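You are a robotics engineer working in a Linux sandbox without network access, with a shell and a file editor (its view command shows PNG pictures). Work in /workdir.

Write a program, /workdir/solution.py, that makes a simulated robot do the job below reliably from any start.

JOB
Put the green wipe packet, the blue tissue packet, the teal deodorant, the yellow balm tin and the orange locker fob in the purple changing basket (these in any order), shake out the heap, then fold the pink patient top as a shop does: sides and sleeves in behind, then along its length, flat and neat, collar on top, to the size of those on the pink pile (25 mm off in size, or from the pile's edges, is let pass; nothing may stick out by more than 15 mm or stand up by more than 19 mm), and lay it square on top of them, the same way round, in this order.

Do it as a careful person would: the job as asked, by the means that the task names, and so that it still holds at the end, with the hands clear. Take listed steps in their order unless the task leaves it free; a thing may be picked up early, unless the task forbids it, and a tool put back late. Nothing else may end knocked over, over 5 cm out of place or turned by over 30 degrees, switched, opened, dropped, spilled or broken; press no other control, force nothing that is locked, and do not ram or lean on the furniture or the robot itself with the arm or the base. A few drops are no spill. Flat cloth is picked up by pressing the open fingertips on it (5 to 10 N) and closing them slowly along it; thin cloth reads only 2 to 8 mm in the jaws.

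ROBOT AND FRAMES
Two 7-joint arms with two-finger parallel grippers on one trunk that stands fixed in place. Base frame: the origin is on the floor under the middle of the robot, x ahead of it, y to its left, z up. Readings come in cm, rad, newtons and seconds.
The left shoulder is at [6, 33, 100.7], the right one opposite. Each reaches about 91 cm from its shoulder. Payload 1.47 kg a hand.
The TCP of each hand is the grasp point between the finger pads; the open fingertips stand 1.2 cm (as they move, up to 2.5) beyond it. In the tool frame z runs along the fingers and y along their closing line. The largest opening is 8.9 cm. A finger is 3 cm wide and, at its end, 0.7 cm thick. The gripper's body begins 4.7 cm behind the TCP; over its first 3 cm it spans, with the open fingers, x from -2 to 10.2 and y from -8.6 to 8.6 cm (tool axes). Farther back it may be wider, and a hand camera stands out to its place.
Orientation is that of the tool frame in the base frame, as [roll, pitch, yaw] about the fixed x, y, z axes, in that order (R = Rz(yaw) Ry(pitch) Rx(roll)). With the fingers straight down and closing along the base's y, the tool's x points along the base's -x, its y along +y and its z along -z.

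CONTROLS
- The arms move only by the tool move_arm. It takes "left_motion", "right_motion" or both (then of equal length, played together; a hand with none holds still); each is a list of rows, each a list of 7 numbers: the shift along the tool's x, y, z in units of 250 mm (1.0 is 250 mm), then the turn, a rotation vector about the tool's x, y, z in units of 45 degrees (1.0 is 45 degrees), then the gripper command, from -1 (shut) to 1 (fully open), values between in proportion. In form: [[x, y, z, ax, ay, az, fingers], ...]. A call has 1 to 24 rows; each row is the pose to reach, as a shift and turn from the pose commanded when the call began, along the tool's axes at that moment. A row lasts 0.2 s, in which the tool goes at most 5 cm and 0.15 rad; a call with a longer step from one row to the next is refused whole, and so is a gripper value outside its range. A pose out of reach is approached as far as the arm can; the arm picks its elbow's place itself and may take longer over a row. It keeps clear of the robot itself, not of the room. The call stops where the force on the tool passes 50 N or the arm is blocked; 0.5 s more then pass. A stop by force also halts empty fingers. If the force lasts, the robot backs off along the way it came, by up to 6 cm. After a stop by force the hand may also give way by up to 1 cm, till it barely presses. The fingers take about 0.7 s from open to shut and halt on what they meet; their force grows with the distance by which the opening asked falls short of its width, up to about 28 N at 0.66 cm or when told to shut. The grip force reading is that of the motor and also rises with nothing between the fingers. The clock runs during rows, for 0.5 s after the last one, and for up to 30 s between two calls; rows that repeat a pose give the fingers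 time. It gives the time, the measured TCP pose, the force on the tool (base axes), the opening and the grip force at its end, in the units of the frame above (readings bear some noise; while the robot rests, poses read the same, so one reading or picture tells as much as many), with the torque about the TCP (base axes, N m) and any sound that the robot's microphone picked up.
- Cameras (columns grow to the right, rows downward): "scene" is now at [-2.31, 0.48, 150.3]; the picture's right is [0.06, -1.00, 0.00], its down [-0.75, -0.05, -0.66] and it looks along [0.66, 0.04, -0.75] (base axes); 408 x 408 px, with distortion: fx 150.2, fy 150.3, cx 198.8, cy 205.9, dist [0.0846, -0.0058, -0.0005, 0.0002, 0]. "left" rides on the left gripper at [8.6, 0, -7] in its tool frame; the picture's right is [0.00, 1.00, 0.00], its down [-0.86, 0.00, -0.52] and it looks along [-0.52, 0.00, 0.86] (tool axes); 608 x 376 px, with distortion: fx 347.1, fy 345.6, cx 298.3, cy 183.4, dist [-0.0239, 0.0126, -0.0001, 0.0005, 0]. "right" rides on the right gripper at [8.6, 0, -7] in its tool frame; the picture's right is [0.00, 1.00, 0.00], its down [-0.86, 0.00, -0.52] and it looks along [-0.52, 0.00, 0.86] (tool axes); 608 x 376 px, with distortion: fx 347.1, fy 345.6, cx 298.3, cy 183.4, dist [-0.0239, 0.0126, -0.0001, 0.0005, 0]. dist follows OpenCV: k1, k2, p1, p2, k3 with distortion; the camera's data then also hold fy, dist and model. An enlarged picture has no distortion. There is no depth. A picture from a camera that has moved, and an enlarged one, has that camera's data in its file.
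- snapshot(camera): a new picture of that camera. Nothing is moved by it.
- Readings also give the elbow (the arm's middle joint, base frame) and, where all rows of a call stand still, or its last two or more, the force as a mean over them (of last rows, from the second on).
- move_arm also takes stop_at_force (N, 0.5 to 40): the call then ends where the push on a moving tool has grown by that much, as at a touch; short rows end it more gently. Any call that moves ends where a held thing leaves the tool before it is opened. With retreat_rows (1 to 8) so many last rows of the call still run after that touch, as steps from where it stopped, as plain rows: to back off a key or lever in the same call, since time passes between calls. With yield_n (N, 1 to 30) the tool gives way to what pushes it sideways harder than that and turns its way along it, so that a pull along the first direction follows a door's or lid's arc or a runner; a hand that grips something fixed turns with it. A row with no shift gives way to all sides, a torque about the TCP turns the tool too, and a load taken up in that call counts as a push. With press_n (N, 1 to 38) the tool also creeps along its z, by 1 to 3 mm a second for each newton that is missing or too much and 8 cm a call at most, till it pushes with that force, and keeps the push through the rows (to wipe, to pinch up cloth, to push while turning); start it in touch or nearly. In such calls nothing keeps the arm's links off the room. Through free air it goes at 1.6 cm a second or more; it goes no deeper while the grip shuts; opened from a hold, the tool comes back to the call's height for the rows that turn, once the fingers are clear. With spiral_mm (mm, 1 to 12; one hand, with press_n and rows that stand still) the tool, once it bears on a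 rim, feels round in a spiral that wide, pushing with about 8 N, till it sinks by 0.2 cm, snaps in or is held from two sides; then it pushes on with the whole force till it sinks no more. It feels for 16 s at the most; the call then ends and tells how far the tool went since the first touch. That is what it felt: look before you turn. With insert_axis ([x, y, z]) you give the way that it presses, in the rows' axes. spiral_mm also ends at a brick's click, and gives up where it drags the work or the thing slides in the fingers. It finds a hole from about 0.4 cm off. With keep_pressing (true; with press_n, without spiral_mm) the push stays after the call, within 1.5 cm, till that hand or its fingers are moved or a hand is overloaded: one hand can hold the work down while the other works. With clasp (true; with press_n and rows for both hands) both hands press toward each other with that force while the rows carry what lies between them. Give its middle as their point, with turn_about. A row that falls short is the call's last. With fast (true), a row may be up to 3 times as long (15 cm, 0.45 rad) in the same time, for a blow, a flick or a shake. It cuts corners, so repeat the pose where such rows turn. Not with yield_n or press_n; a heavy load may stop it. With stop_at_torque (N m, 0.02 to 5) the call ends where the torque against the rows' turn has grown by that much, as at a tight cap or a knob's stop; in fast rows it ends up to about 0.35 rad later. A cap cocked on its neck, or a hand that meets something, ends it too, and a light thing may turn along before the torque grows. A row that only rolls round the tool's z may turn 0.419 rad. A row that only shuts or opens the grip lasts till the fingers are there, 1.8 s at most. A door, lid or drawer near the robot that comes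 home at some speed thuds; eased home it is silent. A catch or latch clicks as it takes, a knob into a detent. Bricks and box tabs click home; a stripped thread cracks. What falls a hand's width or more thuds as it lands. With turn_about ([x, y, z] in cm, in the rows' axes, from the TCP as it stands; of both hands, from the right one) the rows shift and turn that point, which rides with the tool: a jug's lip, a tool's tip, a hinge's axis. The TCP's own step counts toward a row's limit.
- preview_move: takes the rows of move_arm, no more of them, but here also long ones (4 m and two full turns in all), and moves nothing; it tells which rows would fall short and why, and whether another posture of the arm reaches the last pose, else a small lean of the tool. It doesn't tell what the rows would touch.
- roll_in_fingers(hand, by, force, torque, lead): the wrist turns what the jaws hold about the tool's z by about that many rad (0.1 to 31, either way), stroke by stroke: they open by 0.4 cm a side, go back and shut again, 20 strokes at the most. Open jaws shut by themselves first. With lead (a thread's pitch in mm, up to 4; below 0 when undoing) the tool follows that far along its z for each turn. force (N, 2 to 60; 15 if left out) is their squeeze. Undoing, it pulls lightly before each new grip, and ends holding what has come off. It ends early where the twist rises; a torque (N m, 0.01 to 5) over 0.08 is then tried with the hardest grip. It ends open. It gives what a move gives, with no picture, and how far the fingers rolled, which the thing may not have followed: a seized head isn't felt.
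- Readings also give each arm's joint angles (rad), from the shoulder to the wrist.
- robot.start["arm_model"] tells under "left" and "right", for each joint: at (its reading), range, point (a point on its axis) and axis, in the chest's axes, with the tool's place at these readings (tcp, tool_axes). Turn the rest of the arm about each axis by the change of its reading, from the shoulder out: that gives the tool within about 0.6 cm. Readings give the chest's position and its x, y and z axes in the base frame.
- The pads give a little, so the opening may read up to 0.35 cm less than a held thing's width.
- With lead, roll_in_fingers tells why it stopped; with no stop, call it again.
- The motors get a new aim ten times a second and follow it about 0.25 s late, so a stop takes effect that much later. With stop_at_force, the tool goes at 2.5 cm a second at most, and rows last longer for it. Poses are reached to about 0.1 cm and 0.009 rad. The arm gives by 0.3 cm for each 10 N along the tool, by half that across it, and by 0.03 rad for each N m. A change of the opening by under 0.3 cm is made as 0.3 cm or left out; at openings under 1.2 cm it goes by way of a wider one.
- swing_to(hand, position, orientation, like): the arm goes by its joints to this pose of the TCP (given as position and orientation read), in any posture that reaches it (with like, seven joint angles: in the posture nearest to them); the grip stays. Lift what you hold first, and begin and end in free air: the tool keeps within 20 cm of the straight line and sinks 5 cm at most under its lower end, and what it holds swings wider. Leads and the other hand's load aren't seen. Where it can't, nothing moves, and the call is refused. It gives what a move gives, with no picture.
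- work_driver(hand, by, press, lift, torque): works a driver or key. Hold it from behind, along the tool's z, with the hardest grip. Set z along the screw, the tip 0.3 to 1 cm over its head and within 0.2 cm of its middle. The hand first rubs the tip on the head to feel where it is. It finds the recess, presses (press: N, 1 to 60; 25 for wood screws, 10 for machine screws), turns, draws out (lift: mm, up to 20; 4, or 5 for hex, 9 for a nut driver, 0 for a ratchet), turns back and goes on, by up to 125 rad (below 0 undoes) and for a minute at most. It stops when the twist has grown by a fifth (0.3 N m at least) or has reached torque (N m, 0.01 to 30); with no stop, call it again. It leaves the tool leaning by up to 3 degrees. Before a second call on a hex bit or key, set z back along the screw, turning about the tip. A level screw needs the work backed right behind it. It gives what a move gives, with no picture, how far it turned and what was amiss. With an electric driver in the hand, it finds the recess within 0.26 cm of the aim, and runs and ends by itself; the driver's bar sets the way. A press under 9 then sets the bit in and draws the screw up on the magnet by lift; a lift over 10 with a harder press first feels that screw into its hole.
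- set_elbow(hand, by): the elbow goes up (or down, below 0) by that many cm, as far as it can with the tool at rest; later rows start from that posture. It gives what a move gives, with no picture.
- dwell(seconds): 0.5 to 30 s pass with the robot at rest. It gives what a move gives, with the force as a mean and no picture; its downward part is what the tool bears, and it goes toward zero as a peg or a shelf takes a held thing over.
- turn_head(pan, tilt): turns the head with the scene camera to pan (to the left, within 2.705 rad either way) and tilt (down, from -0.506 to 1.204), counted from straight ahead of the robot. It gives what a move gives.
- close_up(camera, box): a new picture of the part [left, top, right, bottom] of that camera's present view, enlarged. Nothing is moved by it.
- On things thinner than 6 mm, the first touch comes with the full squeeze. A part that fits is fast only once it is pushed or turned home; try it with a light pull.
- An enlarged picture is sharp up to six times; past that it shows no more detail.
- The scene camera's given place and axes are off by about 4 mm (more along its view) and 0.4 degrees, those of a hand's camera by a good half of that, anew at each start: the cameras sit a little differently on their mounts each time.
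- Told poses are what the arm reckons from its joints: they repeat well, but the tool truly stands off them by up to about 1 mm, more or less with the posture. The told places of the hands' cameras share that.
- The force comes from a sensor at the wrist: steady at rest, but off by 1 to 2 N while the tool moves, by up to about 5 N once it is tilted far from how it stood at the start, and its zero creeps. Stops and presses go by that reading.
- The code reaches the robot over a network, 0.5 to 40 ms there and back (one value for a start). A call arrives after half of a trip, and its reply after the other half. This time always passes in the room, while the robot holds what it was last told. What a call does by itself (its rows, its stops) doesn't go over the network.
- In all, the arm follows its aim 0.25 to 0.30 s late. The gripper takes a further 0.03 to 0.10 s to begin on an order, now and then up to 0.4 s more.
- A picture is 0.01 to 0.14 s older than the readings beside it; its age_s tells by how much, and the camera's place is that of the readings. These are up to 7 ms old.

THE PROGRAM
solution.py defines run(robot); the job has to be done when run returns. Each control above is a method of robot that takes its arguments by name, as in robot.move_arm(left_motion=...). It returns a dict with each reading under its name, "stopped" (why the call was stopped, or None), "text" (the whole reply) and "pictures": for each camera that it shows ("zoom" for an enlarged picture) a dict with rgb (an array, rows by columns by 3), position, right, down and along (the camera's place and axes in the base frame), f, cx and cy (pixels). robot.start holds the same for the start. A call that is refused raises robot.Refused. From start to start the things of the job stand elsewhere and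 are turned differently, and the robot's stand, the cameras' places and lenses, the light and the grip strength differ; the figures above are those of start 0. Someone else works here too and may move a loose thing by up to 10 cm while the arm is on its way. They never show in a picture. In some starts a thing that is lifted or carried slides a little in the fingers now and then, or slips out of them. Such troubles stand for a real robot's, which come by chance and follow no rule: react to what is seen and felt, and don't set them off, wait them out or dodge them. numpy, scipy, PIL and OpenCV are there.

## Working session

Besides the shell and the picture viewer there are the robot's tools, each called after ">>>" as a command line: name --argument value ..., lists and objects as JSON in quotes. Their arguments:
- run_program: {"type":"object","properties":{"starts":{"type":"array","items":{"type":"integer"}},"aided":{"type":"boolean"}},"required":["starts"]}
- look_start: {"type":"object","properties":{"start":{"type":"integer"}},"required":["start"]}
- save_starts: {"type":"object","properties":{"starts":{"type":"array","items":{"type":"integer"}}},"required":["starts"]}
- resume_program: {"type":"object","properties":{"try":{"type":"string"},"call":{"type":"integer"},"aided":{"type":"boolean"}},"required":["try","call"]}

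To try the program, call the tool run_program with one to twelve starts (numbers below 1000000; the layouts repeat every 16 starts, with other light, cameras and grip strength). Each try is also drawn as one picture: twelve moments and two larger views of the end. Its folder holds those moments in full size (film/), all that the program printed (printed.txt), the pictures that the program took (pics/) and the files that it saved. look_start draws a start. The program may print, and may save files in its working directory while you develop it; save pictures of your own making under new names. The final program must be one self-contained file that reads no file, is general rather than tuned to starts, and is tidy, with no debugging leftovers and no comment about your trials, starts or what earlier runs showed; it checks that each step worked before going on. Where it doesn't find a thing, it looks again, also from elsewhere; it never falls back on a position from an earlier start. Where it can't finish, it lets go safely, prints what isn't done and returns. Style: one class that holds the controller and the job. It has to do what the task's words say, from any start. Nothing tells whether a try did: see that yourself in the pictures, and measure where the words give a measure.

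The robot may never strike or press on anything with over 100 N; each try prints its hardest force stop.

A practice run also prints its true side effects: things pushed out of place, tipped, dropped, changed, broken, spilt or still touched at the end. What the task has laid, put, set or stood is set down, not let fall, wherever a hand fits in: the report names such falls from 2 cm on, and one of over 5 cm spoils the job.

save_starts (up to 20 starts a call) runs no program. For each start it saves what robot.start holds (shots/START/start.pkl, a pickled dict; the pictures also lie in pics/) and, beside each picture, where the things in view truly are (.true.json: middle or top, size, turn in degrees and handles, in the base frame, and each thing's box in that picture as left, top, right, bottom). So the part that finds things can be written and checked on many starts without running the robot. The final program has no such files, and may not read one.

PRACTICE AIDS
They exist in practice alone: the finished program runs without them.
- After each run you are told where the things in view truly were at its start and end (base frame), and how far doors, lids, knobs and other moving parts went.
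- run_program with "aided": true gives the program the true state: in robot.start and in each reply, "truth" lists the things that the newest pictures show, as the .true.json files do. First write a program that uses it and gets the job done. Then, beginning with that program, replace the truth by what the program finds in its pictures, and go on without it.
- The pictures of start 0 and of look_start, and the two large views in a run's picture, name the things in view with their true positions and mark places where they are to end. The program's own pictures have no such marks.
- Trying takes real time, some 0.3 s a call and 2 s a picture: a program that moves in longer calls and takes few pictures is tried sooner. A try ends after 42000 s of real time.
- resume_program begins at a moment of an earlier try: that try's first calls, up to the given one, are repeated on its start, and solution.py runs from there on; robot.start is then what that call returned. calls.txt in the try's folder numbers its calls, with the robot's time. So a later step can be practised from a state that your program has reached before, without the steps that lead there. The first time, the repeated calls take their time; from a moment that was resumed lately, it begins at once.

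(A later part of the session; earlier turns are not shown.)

```bash
cd /workdir && ls && ls src dev runs && wc -l src/* && cat src/constants.txt src/p0*
```

```text
__pycache__
dev
pics
runs
shots
solution.py
src
start0
dev:
base.py
build.py
chain.py
cloth1.py
cls.py
col.py
dbg.py
dry.py
e1.py
e2.py
e3.py
e4.py
e5.py
e6.py
fake.py
ghost.py
idx.py
kin.py
last.sh
lay.py
lib0.py
mk.sh
mont.py
off.py
optfling.py
optfling2.py
optswing.py
src016
tips.py
util.py
x1.py
x2.py
x3.py

runs:
002_start1
003_start0
004_start0
005_start0
006_start0
007_start0
009_start0
009_start16
009_start32
009_start48
010_start0
011_start0
011_start16
011_start32
011_start48
012_start100
012_start101
012_start102
012_start103
012_start104
012_start105
012_start106
012_start107
012_start108
012_start109
012_start110
012_start111
013_start0
013_start1
013_start11
013_start12
013_start14
013_start15
013_start2
013_start3
013_start4
013_start5
013_start8
013_start9
014_start14
014_start5
015_start14
015_start5
016_start200
016_start201
016_start202
016_start203
016_start204
016_start205
016_start206
016_start207
016_start208
016_start209
016_start210
016_start211
017_start201
017_start203
017_start204
017_start206

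src:
constants.txt
p0.py
p1.py
p2.py
p3.py
p4.py
p5.py
   10 src/constants.txt
  186 src/p0.py
  185 src/p1.py
   93 src/p2.py
  226 src/p3.py
  170 src/p4.py
   18 src/p5.py
  888 total
LENGTH, WIDTH = 36.0, 27.6  # of a folded top
SHOULDERS = (0, 4, 7.5, 8.8, 12, 19), (0, 0.25, 1.05, -0.5, -1.7, -4.9)  # their outline, outward from the neck's middle
FINGER = 2.5  # how far the shut fingertips stand beyond the grasp point
CLOSING = [6, 6, 5.25, 4.5, 3.75, 3, 2.25, 1.5, 0]  # the openings, row by row, that gather flat cloth
AHEAD, LEFT = np.array([1.0, 0.0]), np.array([0.0, 1.0])
# Rows of (x, z) that throw the top out ahead by its hem, and of (distance past the pile's near edge, height over
# the pile) that swing it out over the pile once it is folded.
FLING = [(62, 139), (74, 139), (62, 138), (53, 137), (52, 137), (53, 139), (65, 134), (76, 128), (75, 139), (80, 130),
         (83, 117), (81, 104), (72, 96), (63, 86)]
SWING = [(2, 38), (1, 38), (-11, 38), (-13, 37), (-2, 37), (10, 35), (16, 36), (15, 23), (14, 10)]
"""Tidies five toiletries into a basket, shakes out a top, folds it and lays it on its pile.

Lengths are in cm, in the robot's base frame.
"""
import cv2
import numpy as np
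from scipy.optimize import least_squares
from scipy.spatial.transform import Rotation

TABLE, TRAY, PILE_TOP = 74.0, 74.4, 78.3
UP = np.array([0.0, 0.0, 1.0])
SIDE = {"left": 1, "right": -1}
OTHER = {"left": "right", "right": "left"}
SHOULDER = {"left": np.array([6.0, 33.0, 100.7]), "right": np.array([6.0, -33.0, 100.7])}
WRIST = np.array([7.6, 0.0, 24.7])  # from the wrist to the grasp point, in the axes of an unrolled tool
PARK = {"left": (42, 58, 108), "right": (42, -52, 108)}
REACH = 87.0
WIDE = 8.9

# Colours: ranges of log(red / green) and log(blue / green), counted from those of the table.
COLOURS = {
    "teal": ((-3, -0.17), (-0.05, 0.33)),
    "green": ((-3, -0.15), (-3, -0.15)),
    "blue": ((-3, 0.1), (0.27, 3)),
    "yellow": ((0.1, 0.48), (-3, -0.35)),
    "orange": ((0.52, 3), (-3, -0.17)),
    "purple": ((0.25, 3), (0.48, 3)),
    "pink": ((0.33, 3), (-0.05, 0.42)),
}

# Name: its place in the basket, and the ways it can lie. Each gives the length (0 for an upright cylinder), width,
# foot and top of the coloured part, and the height at which to grip.
ITEMS = {
    "teal deodorant": ((-4.0, 5.8), [(0, 3.0, 0, 1.9, 5.1), (3.8, 3.0, 0.8, 2.2, 2.85)]),
    "green wipe packet": ((2.9, -4.4), [(7.0, 4.2, 0, 2.0, 2.75), (7.0, 2.0, 0, 4.2, 3.5)]),
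    "blue tissue packet": ((2.9, 4.4), [(6.9, 4.45, 0, 2.2, 2.75), (6.9, 2.2, 0, 4.5, 3.5)]),
    "yellow balm tin": ((-4.0, -5.4), [(0, 3.6, 1.3, 2.2, 2.85)]),
    "orange locker fob": ((-4.0, -0.2), [(4.4, 2.95, 0.3, 1.4, 2.85), (4.4, 1.6, 0.3, 2.8, 3.0)]),
}
#CONSTANTS


class Job:
    def __init__(self, robot):
        self.robot = robot
        self.reply = robot.start
        self.aim = {hand: self.pose(hand) for hand in SIDE}
        self.jaws = {hand: WIDE for hand in SIDE}
        self.table_tint = {}
        self.head_error = np.eye(3)
        self.scene = self.pile = self.basket = None
        self.fold = {}

    # ---- Moving

    def pose(self, hand):
        turn = Rotation.from_euler("xyz", self.reply[hand + "_orientation"]).as_matrix()
        return np.array(self.reply[hand + "_position"], float), turn

    def place(self, hand):
        return self.aim[hand][0]

    def opening(self, hand):
        return self.reply[hand + "_opening"]

    def force(self, hand):
        return np.array(self.reply[hand + "_contact_force"], float)

    @staticmethod
    def way(heading):
        return np.array([np.cos(np.radians(heading)), np.sin(np.radians(heading)), 0.0])

    @staticmethod
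    def tool(heading, lean):
        """Fingers down, leaning toward the heading and closing across it (degrees)."""
        return Rotation.from_euler("ZYZ", [heading, 180 - lean, 180], degrees=True).as_matrix()

    @staticmethod
    def bearing(hand, point):
        x, y = np.asarray(point[:2]) - SHOULDER[hand][:2]
        return np.degrees(np.arctan2(y, x))

    @staticmethod
    def lean(hand, point, least=0.0, limit=62.0):
        """How far the tool must lean away from its shoulder for the wrist to stay within the limit."""
        leans = np.radians(np.arange(least, 111))
        offset = np.asarray(point, float) - SHOULDER[hand]
        spans = np.hypot(np.hypot(*offset[:2]) - WRIST[0] * np.cos(leans) - WRIST[2] * np.sin(leans),
                         offset[2] - WRIST[0] * np.sin(leans) + WRIST[2] * np.cos(leans))
        return np.degrees(leans[np.argmin(np.maximum(spans, limit))])

    def outward(self, hand, point, least=0.0, limit=62.0, ridge=None):
        """The tool leaning just enough to reach the point; with ridge, its pads lie along that compass direction."""
        turn = self.tool(self.bearing(hand, point), self.lean(hand, point, least, limit))
        if ridge is None:
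            return turn
        across = np.cross(turn[:, 2], self.way(ridge))
        across /= np.linalg.norm(across)
        return np.c_[np.cross(across, turn[:, 2]), across, turn[:, 2]]

    def play(self, paths, **options):
        """Plays rows of (position, orientation, opening) for one hand or both; tells if they all ran."""
        count = max(map(len, paths.values()))
        paths = {hand: rows + rows[-1:] * (count - len(rows)) for hand, rows in paths.items()}
        for first in range(0, count, 24):
            motions = {}
            for hand, rows in paths.items():
                origin, axes = self.aim[hand]
                motions[hand + "_motion"] = [
                    [*axes.T @ (point - origin) / 25, *Rotation.from_matrix(axes.T @ turn).as_rotvec() / (np.pi / 4),
                     float(np.clip(2 * jaws / WIDE - 1, -1, 1))] for point, turn, jaws in rows[first:first + 24]]
            self.reply = self.robot.move_arm(**motions, **options)
            there = not self.reply["stopped"]
            for hand, rows in paths.items():
                point, turn, self.jaws[hand] = rows[first:first + 24][-1]
                got = self.pose(hand)
                miss = max(np.linalg.norm(got[0] - point), 15 * Rotation.from_matrix(turn.T @ got[1]).magnitude())
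                self.aim[hand] = got if self.reply["stopped"] or "press_n" in options else (point, turn)
                if miss > 1.5:
                    self.aim[hand], there = got, False
            if not there:
                return False
        return True

    def go(self, *legs, step=4.8, rest=0, **options):
        """Moves through legs, each {hand: (position, orientation or None, opening if it changes)}."""
        hands = {hand for leg in legs for hand in leg}
        paths = {hand: [(*self.aim[hand], self.jaws[hand])] for hand in hands}
        for leg in legs:
            moves = {}
            for hand in hands:
                start, axes, jaws = paths[hand][-1]
                point, turn, jaws = (*leg.get(hand, (start, None)), jaws)[:3]
                swing = np.zeros(3) if turn is None else Rotation.from_matrix(axes.T @ turn).as_rotvec()
                moves[hand] = start, np.array(point, float) - start, axes, swing, jaws
            need = max(max(np.linalg.norm(m[1]) / step, np.linalg.norm(m[3]) * 33 / max(step, 4.8)) for m in moves.values())
            count = max(1, int(np.ceil(need)))
            for hand, (start, shift, axes, swing, jaws) in moves.items():
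                paths[hand] += [(start + shift * part, axes @ Rotation.from_rotvec(swing * part).as_matrix(), jaws)
                                for part in np.arange(1, count + 1) / count]
        if step > 4.9:
            options["fast"] = True
        return self.play({hand: rows[1:] + rows[-1:] * rest for hand, rows in paths.items()}, **options)

    def at(self, hand, point, *jaws, **style):
        """A leg that takes one hand to the point, or as near to it as the arm reaches."""
        offset = np.array(point, float) - SHOULDER[hand]
        offset[:2] *= min(np.sqrt(REACH ** 2 - offset[2] ** 2) / np.hypot(*offset[:2]), 1)
        point = SHOULDER[hand] + offset
        return {hand: (point, self.outward(hand, point, **style), *jaws)}

    def shifted(self, shift, *hands):
        """A leg that shifts the hands without turning them."""
        return {hand: (self.place(hand) + shift, None) for hand in hands}

    def parked(self, *hands):
        return {hand: self.at(hand, PARK[hand], WIDE, least=20)[hand] for hand in hands}

    def grip(self, **openings):
        return self.play({hand: [(*self.aim[hand], jaws)] for hand, jaws in openings.items()})

    def swing(self, hand, point, turn):
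        """Takes a hand to the pose by its joints, so that the elbow ends on top."""
        like = [-SIDE[hand] * np.radians(self.bearing(hand, point)), -0.3, 0, 2.2, 0, 0.8, 0]
        angles = Rotation.from_matrix(turn).as_euler("xyz")
        self.reply = self.robot.swing_to(hand=hand, position=point.tolist(), orientation=angles.tolist(), like=like)
        self.aim[hand] = self.pose(hand)

    def straighten(self, *hands, beyond=0.8):
        """Brings elbows that have drifted aside back on top, where the arms reach farthest and move most freely."""
        for hand in hands:
            if abs(self.reply[hand + "_joint angles"][2]) > beyond:
                try:
                    if self.holds(hand):
                        self.reply = self.robot.set_elbow(hand=hand, by=20)
                    else:
                        self.swing(hand, *self.aim[hand])
                except self.robot.Refused:
                    print('refused to straighten', hand)  #D
                    continue

    def get_ready(self):
        for hand in SIDE:
            self.swing(hand, *self.parked(hand)[hand][:2])
        self.reply = self.robot.turn_head(pan=0.15, tilt=0.6)
        self.scene = self.snapshot("scene")
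```

```bash
cd /workdir && cat src/p1* 
```

```text
    # ---- Seeing

    @staticmethod
    def project(picture, points):
        offset = np.asarray(points, float) - picture["position"]
        depth = np.maximum(offset @ picture["along"], 1e-3)
        x, y = np.clip(offset @ picture["right"] / depth, -3, 3), np.clip(offset @ picture["down"] / depth, -3, 3)
        k1, k2, p1, p2, k3 = picture["dist"]
        r2 = np.minimum(x * x + y * y, 5)
        scale = 1 + k1 * r2 + k2 * r2 ** 2 + k3 * r2 ** 3
        x, y = x * scale + 2 * p1 * x * y + p2 * (r2 + 2 * x * x), y * scale + p1 * (r2 + 2 * y * y) + 2 * p2 * x * y
        return np.stack([picture["f"] * x + picture["cx"], picture["fy"] * y + picture["cy"]], -1)

    @staticmethod
    def shadow(picture, points, height):
        """Where the lines of sight through the points meet the given height."""
        offset = np.asarray(points, float) - picture["position"]
        return (picture["position"] + offset * (height - picture["position"][2]) / np.minimum(offset[..., 2:], -1e-3))[..., :2]

    def develop(self, raw, camera):
        picture = {key: np.array(raw[key], float) for key in ("position", "right", "down", "along", "f", "cx", "cy")}
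        picture.update(camera=camera, fy=raw.get("fy") or raw["f"], dist=np.zeros(5) if raw.get("dist") is None else raw["dist"])
        if camera == "scene":
            for axis in ("right", "down", "along"):
                picture[axis] = self.head_error @ picture[axis]
        level = np.log(cv2.GaussianBlur(np.asarray(raw["rgb"], np.float32), (0, 0), 0.8) + 4)
        picture["tint"] = np.dstack([level[..., 0] - level[..., 1], level[..., 2] - level[..., 1], level[..., 1]])
        if camera not in self.table_tint:
            self.table_tint[camera] = 0
            tint = self.sample(picture, self.level_grid((50, 125), (-40, 65), TABLE, 1.0)).reshape(-1, 3)
            tint = tint[tint[:, 2] > 4.2]
            greenest = np.median(tint[tint[:, 0] < np.percentile(tint[:, 0], 35)], 0)
            self.table_tint[camera] = np.median(tint[abs(tint - greenest)[:, :2].max(1) < 0.08], 0)
        return picture

    def snapshot(self, camera):
        return self.develop(self.robot.snapshot(camera=camera)["pictures"][camera], camera)

    def zoom(self, points):
        """An enlarged picture from the head that takes in the points."""
        pixels = self.project(self.scene, np.reshape(points, (-1, 3)))
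        size = self.scene["tint"].shape[0]
        half = min(np.ptp(pixels, axis=0).max() / 2 + 2, size / 2)
        middle = np.clip((pixels.min(0) + pixels.max(0)) / 2, half, size - half)
        box = [int(value) for value in (*middle - half, *middle + half)]
        return self.develop(self.robot.close_up(camera="scene", box=box)["pictures"]["zoom"], "scene")

    def sample(self, picture, points):
        """Redness, blueness and brightness at the points, each counted from the table's own."""
        pixels = self.project(picture, points).astype(np.float32)
        tint = cv2.remap(picture["tint"], pixels, None, cv2.INTER_LINEAR, borderValue=(np.nan,) * 3)
        return tint - self.table_tint[picture["camera"]]

    def shows(self, picture, grid, colour):
        """Where the picture shows the colour at the grid's points."""
        tint = self.sample(picture, grid)
        mask = tint[..., 2] > -1.9
        for channel, (low, high) in enumerate(COLOURS[colour]):
            mask &= (tint[..., channel] > low) & (tint[..., channel] < high)
        return cv2.morphologyEx(mask.astype(np.uint8), cv2.MORPH_OPEN, np.ones((3, 3), np.uint8)) > 0

    @staticmethod
    def level_grid(xs, ys, height, pitch):
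        x, y = np.meshgrid(np.arange(*xs, pitch), np.arange(*ys, pitch), indexing="ij")
        return np.dstack([x, y, np.full_like(x, height)])

    @staticmethod
    def patches(mask, least=1, bridge=1):
        """The connected parts of a mask, the largest first; gaps of up to bridge cells don't part them."""
        grown = cv2.dilate(mask.astype(np.uint8), np.ones((bridge, bridge), np.uint8))
        labels = cv2.connectedComponents(grown)[1] * mask
        areas = np.bincount(labels.ravel())[1:]
        return [labels == label + 1 for label in np.argsort(-areas)[:6] if areas[label] >= least]

    @staticmethod
    def turned(angle):
        return np.array([[np.cos(angle), -np.sin(angle)], [np.sin(angle), np.cos(angle)]])

    @staticmethod
    def rim(length, width, height, rounding=0.0):
        """Points round a level rectangle with rounded corners; without a length, round a circle."""
        length, rounding = (length, rounding) if length else (width, width / 2)
        angles = (np.arange(24) + 0.5) * np.pi / 12
        ways = np.c_[np.cos(angles), np.sin(angles)]
        return np.c_[np.sign(ways) * [length / 2 - rounding, width / 2 - rounding] + ways * rounding, np.full(24, height)]

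    def fit_solid(self, picture, spots, solid):
        """The place, turn and misfit of a solid whose outline, cast on the table, goes round the spots."""
        angles = np.arange(72) * np.pi / 36
        ways = np.array([np.cos(angles), np.sin(angles)])
        hull = cv2.convexHull(spots[:, :2].astype(np.float32))[:, 0]
        seen = (hull @ ways).max(0)

        def misfit(pose):
            points = np.c_[solid[:, :2] @ self.turned(pose[2]).T + pose[:2], solid[:, 2]]
            return (self.shadow(picture, points, TABLE) @ ways).max(0) - seen

        fits = [least_squares(misfit, [*hull.mean(0), angle], loss="soft_l1", f_scale=0.15, max_nfev=25) for angle in (-0.7, 0.02, 0.7, 1.5)]
        best = min(fits, key=lambda fit: fit.cost)
        return best.x[:2], (best.x[2] + np.pi / 2) % np.pi - np.pi / 2, np.abs(best.fun).mean()

    def find(self, picture, colour, solids, region, pitch):
        """The best match in the region for one of the solids: (place, turn, misfit, which solid), or None."""
        grid = self.level_grid(*region, TABLE, pitch)
        least = min(np.prod(np.ptp(solid[:, :2], axis=0)) for solid in solids) / 6 / pitch ** 2
        fits = [(*self.fit_solid(picture, grid[patch], solid), which)
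                for patch in self.patches(self.shows(picture, grid, colour), least, bridge=7)[:3]
                for which, solid in enumerate(solids)]
        return min(fits, key=lambda fit: fit[2] * (1 + fit[3]), default=None)

    def find_basket(self, picture):
        solid = np.vstack([self.rim(15, 20, TABLE + 5, 1.0), self.rim(13.4, 18.4, TABLE, 1.0)])
        return self.find(picture, "purple", [solid], ((44, 105), (20, 92)), 0.2)

    def find_pile(self, picture):
        solid = np.vstack([self.rim(LENGTH - 3.2, WIDTH, height, 0.8) - (1.4, 0, 0) for height in (PILE_TOP - 0.4, TRAY + 1)]
                          + [(LENGTH / 2 - 0.3, side * 7.5, PILE_TOP - 0.4) for side in (-1, 1)])
        return self.find(picture, "pink", [solid], ((44, 112), (-62, 12)), 0.2)

    def find_item(self, picture, name):
        solids = [np.vstack([self.rim(length, width, TRAY + height, 0.2) for height in (foot, top)])
                  for length, width, foot, top, _ in ITEMS[name][1]]
        if "deodorant" in name:  # upright, its cap hides the half that is turned away
            solids[0] = solids[0][solids[0][:, 0] > 0]
        return self.find(picture, name.split()[0], solids, ((45, 100), (-20, 80)), 0.15)

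    def within(self, spots, thing, length, width):
        """Which spots lie in a rectangle of that size round the thing."""
        local = abs((spots - thing[0]) @ self.turned(thing[1]))
        return (local[..., 0] < length / 2) & (local[..., 1] < width / 2)

    def cloth(self, picture, grid):
        """Where the picture shows the top at the grid's points, leaving out what lines up with the pile."""
        mask = self.shows(picture, grid, "pink")
        for height in (TRAY + 0.5, PILE_TOP):
            mask &= ~self.within(self.shadow(picture, grid, height), self.pile, LENGTH + 4, WIDTH + 4)
        found = self.patches(mask, 200)
        if not found:
            raise RuntimeError("the top is not where it should be")
        return found[0]

    def spread(self, xs, ys, picture=None, pitch=0.25):
        """The spots in that part of the table which the top covers, as the picture or else the head shows them."""
        grid = self.level_grid(xs, ys, TABLE + 0.6, pitch)
        return grid[self.cloth(picture or self.zoom(grid[::10, ::10]), grid)][:, :2]

    @staticmethod
    def edge(spots, origin, way):
        """Where a line from the origin along the way leaves the cloth."""
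        offset = spots - origin
        reach = (offset @ way)[abs(offset @ [-way[1], way[0]]) < 1.0]
        if len(reach) < 50:
            raise RuntimeError("the top's edge is not where it should be")
        return origin + way * np.percentile(reach, 99.5)

    def find_neck(self, spots, guess, heading, half):
        """The middle of the neck's edge, the top's turn and the misfit, from the outline that far to either side."""
        offsets, best = np.arange(-100, 101) * 0.3, (None, None, np.inf)
        for angle in np.radians(heading + np.arange(-21, 22, 3)):
            along, across = ((spots - guess) @ self.turned(angle)).T
            outline = np.full(len(offsets), -50.0)
            np.maximum.at(outline, np.clip(np.round(across / 0.3).astype(int) + 100, 0, 200), along)
            for middle in offsets[abs(offsets) < 9]:
                near = abs(offsets - middle) < half
                rest = outline[near] - np.interp(abs(offsets[near] - middle), *SHOULDERS)
                misfit = np.minimum(abs(rest - np.median(rest)), 2).mean()
                if misfit < best[2]:
                    best = guess + self.turned(angle) @ (np.median(rest), middle), angle, misfit
        return best

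    def neckline(self, picture, neck, height):
        """How plainly the seam of the front's deep neckline shows below the neck, from 0 to 1."""
        local = self.level_grid((-17, 2), (-12, 12), height, 0.2)
        grid = np.dstack([local[..., :2] @ self.turned(neck[1]).T + neck[0], local[..., 2]])
        inside = cv2.erode(self.shows(picture, grid, "pink").astype(np.float32), np.ones((3, 3)))
        light = np.nan_to_num(self.sample(picture, grid)[..., 2]) * inside
        near, wide = (cv2.GaussianBlur(light, (0, 0), blur) / (cv2.GaussianBlur(inside, (0, 0), blur) + 1e-3) for blur in (1, 4))
        dark = cv2.GaussianBlur(np.clip(wide - near, -0.03, 0.03) * inside, (0, 0), 1) / 0.03
        across, scores = np.linspace(-7.4, 7.4, 61), []
        for angle in np.radians([-6, -3, 0, 3, 6]):
            for depth in (0.8, 0.9, 1.0, 1.1, 1.2):
                arc = np.c_[depth * (0.075 * across ** 2 + 0.0004 * across ** 4), across] @ self.turned(angle).T
                rows, columns = np.round(arc / 0.2).astype(int).T
                scores += [dark[rows + low, columns + middle].mean() for low in range(25, 54) for middle in range(50, 71)]
        return max(scores)
```

```bash
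cd /workdir && cat src/p3* 
```

```text
    # ---- Handling cloth

    def tip(self, hand):
        point, turn = self.aim[hand]
        return point + FINGER * turn[:, 2]

    def middle(self):
        return (self.tip("left") + self.tip("right")) / 2

    def span(self):
        return np.linalg.norm(self.tip("left") - self.tip("right"))

    def holds(self, hand):
        return self.jaws[hand] == 0 and self.opening(hand) > 0.08

    def check(self, *hands):
        if not all(map(self.holds, hands)):
            raise RuntimeError("the top is not in the fingers")

    def tray_edge(self, x):
        """How far to the left the pile's tray comes, that far ahead."""
        middle, angle = self.pile[:2]
        return middle[1] + 15.5 / np.cos(angle) + (x - middle[0]) * np.tan(angle)

    def pinch(self, **grips):
        """Presses open fingertips on the cloth and closes them along it; a grip is (point under it, orientation)."""
        poses = {}
        for hand, (point, turn) in grips.items():
            poses[hand] = point + 0.9 * UP - 2.3 * turn[:, 2] + 1.5 * np.clip(4 * turn[2, 0], -1, 1) * turn[:, 0], turn
        if self.go({hand: (point - 3 * axes[:, 2] + 4 * UP, axes, CLOSING[0]) for hand, (point, axes) in poses.items()}, poses):
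            self.play({hand: [(*pose, jaws) for jaws in CLOSING] for hand, pose in poses.items()},
                      press_n=7, insert_axis=(-turn[2]).tolist())
            self.go(self.shifted(1.5 * UP, *poses))
        print('pinch', {hand: (grips[hand][0].round(1).tolist(), self.opening(hand)) for hand in grips})  #D

    def letting_go(self, *hands, jaws=4.0, back=7.0):
        """Legs that open the fingers and draw them back."""
        return ({hand: (self.place(hand), None, jaws) for hand in hands},
                {hand: (self.place(hand) - back * self.aim[hand][1][:, 2] + 2 * UP, None) for hand in hands})

    def aside(self, *hands):
        """A leg that takes empty hands out of the head's view, ready to come back."""
        return {hand: self.at(hand, (52, self.tray_edge(70) + 22 + 40 * SIDE[hand], 104), 6.0, least=10)[hand] for hand in hands}

    def pinch_tips(self, inset, **tips):
        """Pinches the parts of the cloth that stick out farthest; a tip is (the way it points, about where, how near)."""
        for attempt in range(3):
            ys = [near[1] for _, near, _ in tips.values()]
            spots = self.spread((50.5, 96), (min(ys) - 24, max(ys) + 24))
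            spots = spots[~self.within(spots, self.pile, LENGTH + 10, WIDTH + 9) & ~self.within(spots, self.basket, 22, 27)]
            points = {}
            for hand, (way, near, within) in tips.items():
                own = spots[np.linalg.norm(spots - SHOULDER[hand][:2], axis=1) < 84]
                if len(own) < 100:
                    raise RuntimeError("the top lies out of reach")
                reach = own @ self.way(way)[:2] - 3 * np.maximum(np.linalg.norm(own - near, axis=1) - within, 0)
                end = own[np.argmin(np.linalg.norm(own - own[reach > reach.max() - 0.6].mean(0), axis=1))]
                points[hand] = np.append(own[np.linalg.norm(own - end, axis=1) < inset + 2 * attempt].mean(0), TABLE)
                print('tip', hand, near, end)  #D
            lean = max(self.lean(hand, point + 3 * UP, 10, 61) for hand, point in points.items())
            self.pinch(**{hand: (point, self.tool(self.bearing(hand, point), lean)) for hand, point in points.items()})
            tips = {hand: tip for hand, tip in tips.items() if not self.holds(hand)}
            if not tips:
                return
            self.go(*self.letting_go(*tips), self.aside(*tips))
            self.straighten(*tips, beyond=0.4)
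        raise RuntimeError("the top could not be pinched")

    def shake(self, *hands, rest=7):
        lifts = [-7, 0] * 3 + [0] * rest
        self.play({hand: [(self.place(hand) + lift * UP, self.aim[hand][1], 0.0) for lift in lifts] for hand in hands}, fast=True)
        self.check(*hands)

    def hanging(self, *hands):
        """The top's outline as it hangs, from right to left: each y and how far it hangs below the fingertips there."""
        tips = np.array([self.tip(hand) for hand in hands])
        x, _, z = tips.mean(0)
        y, drop = np.meshgrid(np.arange(tips[:, 1].min() - 20, tips[:, 1].max() + 20, 0.5), np.arange(0, z - TABLE + 4, 0.5), indexing="ij")
        grid = np.dstack([np.full_like(y, x), y, z - drop])
        depths = (self.cloth(self.zoom(grid[::10, ::10]), grid) * drop).max(1)
        print('outline', hands, round(self.span(), 1), depths[2::6].round().astype(int))  #D
        return y[:, 0], depths

    def apart(self, span, x, y, z, least=30):
        """A leg that holds the hands side by side."""
        return {hand: self.at(hand, (x, y + side * span / 2, z), least=least)[hand] for hand, side in SIDE.items()}

    def part(self, by):
        """Moves the hands, which stand side by side, that much farther apart."""
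        self.go({hand: (self.place(hand) + (0, side * by / 2, 0), None) for hand, side in SIDE.items()})
        self.check(*SIDE)

    def stretch(self, most, step, pull):
        """Parts the hands until the cloth between them is taut, with about that pull."""
        slack = self.force("right")[1] - self.force("left")[1]
        while self.span() < most:
            self.part(step)
            felt = (self.force("right")[1] - self.force("left")[1] - slack) / 2
            print('stretch', round(self.span(), 1), round(felt, 1))  #D
            if felt > 1.1:
                if abs(pull - felt) > 0.5:
                    self.part(np.clip((pull - felt) / 1.3, -0.8 * step, 1.0))
                return

    # ---- Shaking the heap out

    def hang(self, hand):
        """Lifts the top by one hand, the other letting go, shakes it and gives its length."""
        other, side = OTHER[hand], SIDE[hand]
        y = 12 if hand == "right" else self.tray_edge(70) + 15
        if self.holds(other):
            self.go({**self.at(hand, (70, y + 8 * side, 118), least=30), **self.at(other, (74, y - 22 * side, 108), least=30)})
            self.grip(**{other: WIDE})
        else:
            self.go(self.at(hand, (70, y, 110), least=30))
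        self.go({**self.at(hand, (63, y, 149)), **self.parked(other)})
        self.straighten(other)
        self.shake(hand)
        return self.hanging(hand)[1].max()

    def hand_over(self, hand, length):
        """Trails the lowest tip on the table and pinches it with the other hand."""
        heading = 37 if hand == "left" else -45
        start = np.array([66.5, self.place(hand)[1], min(TABLE + length + 2, 149)])
        self.go(self.at(hand, start, limit=63), self.at(hand, start + 21 * self.way(heading) - 17 * UP, limit=63), step=3.5)
        self.check(hand)
        self.pinch_tips(4, **{OTHER[hand]: (heading + 180, (start + 3 * self.way(heading))[:2], 14)})

    def take_diagonal(self):
        """Passes the top from hand to hand by its lowest tip until they hold two far ends; gives their distance."""
        hand = max(SIDE, key=self.holds)
        free = [OTHER[hand]] if self.holds(hand) else list(SIDE)
        self.go(*self.letting_go(*free), self.parked(*free))
        self.straighten(*free, beyond=0.3)
        if not self.holds(hand):
            self.pinch_tips(4, left=(143, np.array([76.0, 12.0]), 18))
        for passes in range(6):
            length = self.hang(hand)
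            self.hand_over(hand, length)
            hand = OTHER[hand]
            if passes and length > 58:
                return length
        raise RuntimeError("the top does not hang out to its length")

    def hold_up(self, span):
        """Holds the top up taut between the hands, shakes it and gives its outline."""
        y = self.tray_edge(60) + 26
        self.go(self.apart(min(span, max(self.span(), 30)), 70, y, 112), self.apart(span, 62, y, 142, least=60))
        self.stretch(82, 2.8, 0.8)
        self.shake(*SIDE)
        return self.hanging(*SIDE)

    def trail(self, tip, depth, goal):
        """Legs that lower the hanging top so that its part at y = tip lies stretched toward the robot at y = goal."""
        span, y, z = self.place("left")[1] - self.place("right")[1], goal + self.middle()[1] - tip, TABLE + depth + 3
        return self.apart(span - 1.5, 66, y, z), self.apart(span - 4, 84, y, max(z - 17, 89))

    def take_next_corner(self, ys, depths):
        """Moves one hand to the hanging tip that lies at the same end of the top as the other hand's; gives a safe span."""
        offsets = ys - self.middle()[1]
        steps = (depths[:-8] - depths[8:]) * np.sign(offsets[4:-4]) * (abs(offsets[4:-4]) < self.span() / 2 - 4)
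        if self.span() > 53 and steps.max() > 15:  # a sleeve's notch points to the hand that has the hem
            side = -np.sign(offsets[steps.argmax() + 4])
            best, span = np.argmax((depths - 0.8 * side * offsets) * (depths > 20)), 44
        else:  # the top hangs lowest on the side of the hand to be kept
            side = 1 if offsets[depths > depths.max() - 10].mean() > 0 else -1
            best, span = np.argmax(depths), 30 if self.span() > 53 else 44
        keeper, mover = ("left", "right") if side > 0 else ("right", "left")
        goal = np.array([70, self.tray_edge(70) + 18])
        y = goal[1] + side * max(abs(self.tip(keeper)[1] - ys[best]) - 6, 24)
        print('next corner', keeper, steps.max(), offsets[best], depths[best], span)  #D
        self.go(*self.trail(ys[best], depths[best], goal[1]),
                {**self.at(keeper, (84, y, 90), least=30), **self.at(mover, (86, y - side * (self.span() - 16), 86), least=30)}, step=3.5)
        self.go(*self.letting_go(mover), self.aside(mover))
        self.check(keeper)
        self.straighten(mover)
        self.pinch_tips(4, **{mover: (180, goal, 11)})
        return span

    def flip(self, ys, depths):
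        """Lays the hanging top down and takes it by the two corners of its lower end; gives a safe span."""
        y = self.tray_edge(70) + 27
        low = ys[depths > depths.max() - 9].mean()
        self.go(*self.trail(low, depths.max(), y), self.apart(min(self.span() - 4, 44), 85, y, 86), step=3.5)
        self.go(*self.letting_go(*SIDE, jaws=6.0), self.apart(64, 62, y, 106, least=10))
        self.straighten(*SIDE, beyond=0.3)
        self.pinch_tips(5.5, **{hand: (180 - 45 * side, np.array([69, y + 20 * side]), 13) for hand, side in SIDE.items()})
        return self.span() - 3

    def take_hem(self):
        """Gets the top to hang open by the two corners of its hem."""
        span, end = min(self.take_diagonal() - 12, 56), None
        for _ in range(7):
            ys, depths = self.hold_up(span)
            wide = self.span() > 53
            evenness = np.sum(depths > depths.max() - 9) / np.sum(depths > depths.max() - 25)
            square = evenness > (0.85 if wide else 0.7)
            print('hold', end, round(self.span(), 1), round(evenness, 2), np.sum(depths > depths.max() - 25) / 2, depths.max())  #D
            if end == "hem" and square and not wide:
                return
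            if square or end == "neck":
                # Only the sleeves span so wide. Corners that were kept are twisted, so the hem is always taken afresh.
                end = "hem" if wide or end == "neck" else "neck"
                span = self.flip(ys, depths)
            else:
                end = None
                span = self.take_next_corner(ys, depths)
        raise RuntimeError("the hem's corners were not found")

    def lay_out(self):
        """Throws the top out flat on the table, neck ahead, and draws its hem to the near edge."""
        span, y = self.place("left")[1] - self.place("right")[1] - 0.5, self.tray_edge(60) + 25
        legs = [self.apart(span, x, y, z, least=np.interp(z, (86, 132), (10, 62))) for x, z in FLING]
        for _ in range(3):
            self.go(legs[0], rest=2)
            self.straighten(*SIDE, beyond=0.5)
            self.go(*legs[1:], step=14.8)
            self.go(self.apart(span, 53, self.tray_edge(56) + 6.5 + WIDTH / 2, 82, least=20), step=3)
            self.check(*SIDE)
            spots = self.spread((54, 128), (y - 39, y + 35), pitch=0.4)
            neck = np.percentile(spots[abs(spots[:, 1] - np.median(spots[:, 1])) < 12, 0], 99.5)
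            print('laid out', neck, len(spots) * 0.16, [np.sum(abs(spots[:, 0] - x) < 2) * 0.04 for x in range(60, 112, 8)])  #D
            if neck > 103:
                return
        raise RuntimeError("the top does not lie flat")
```

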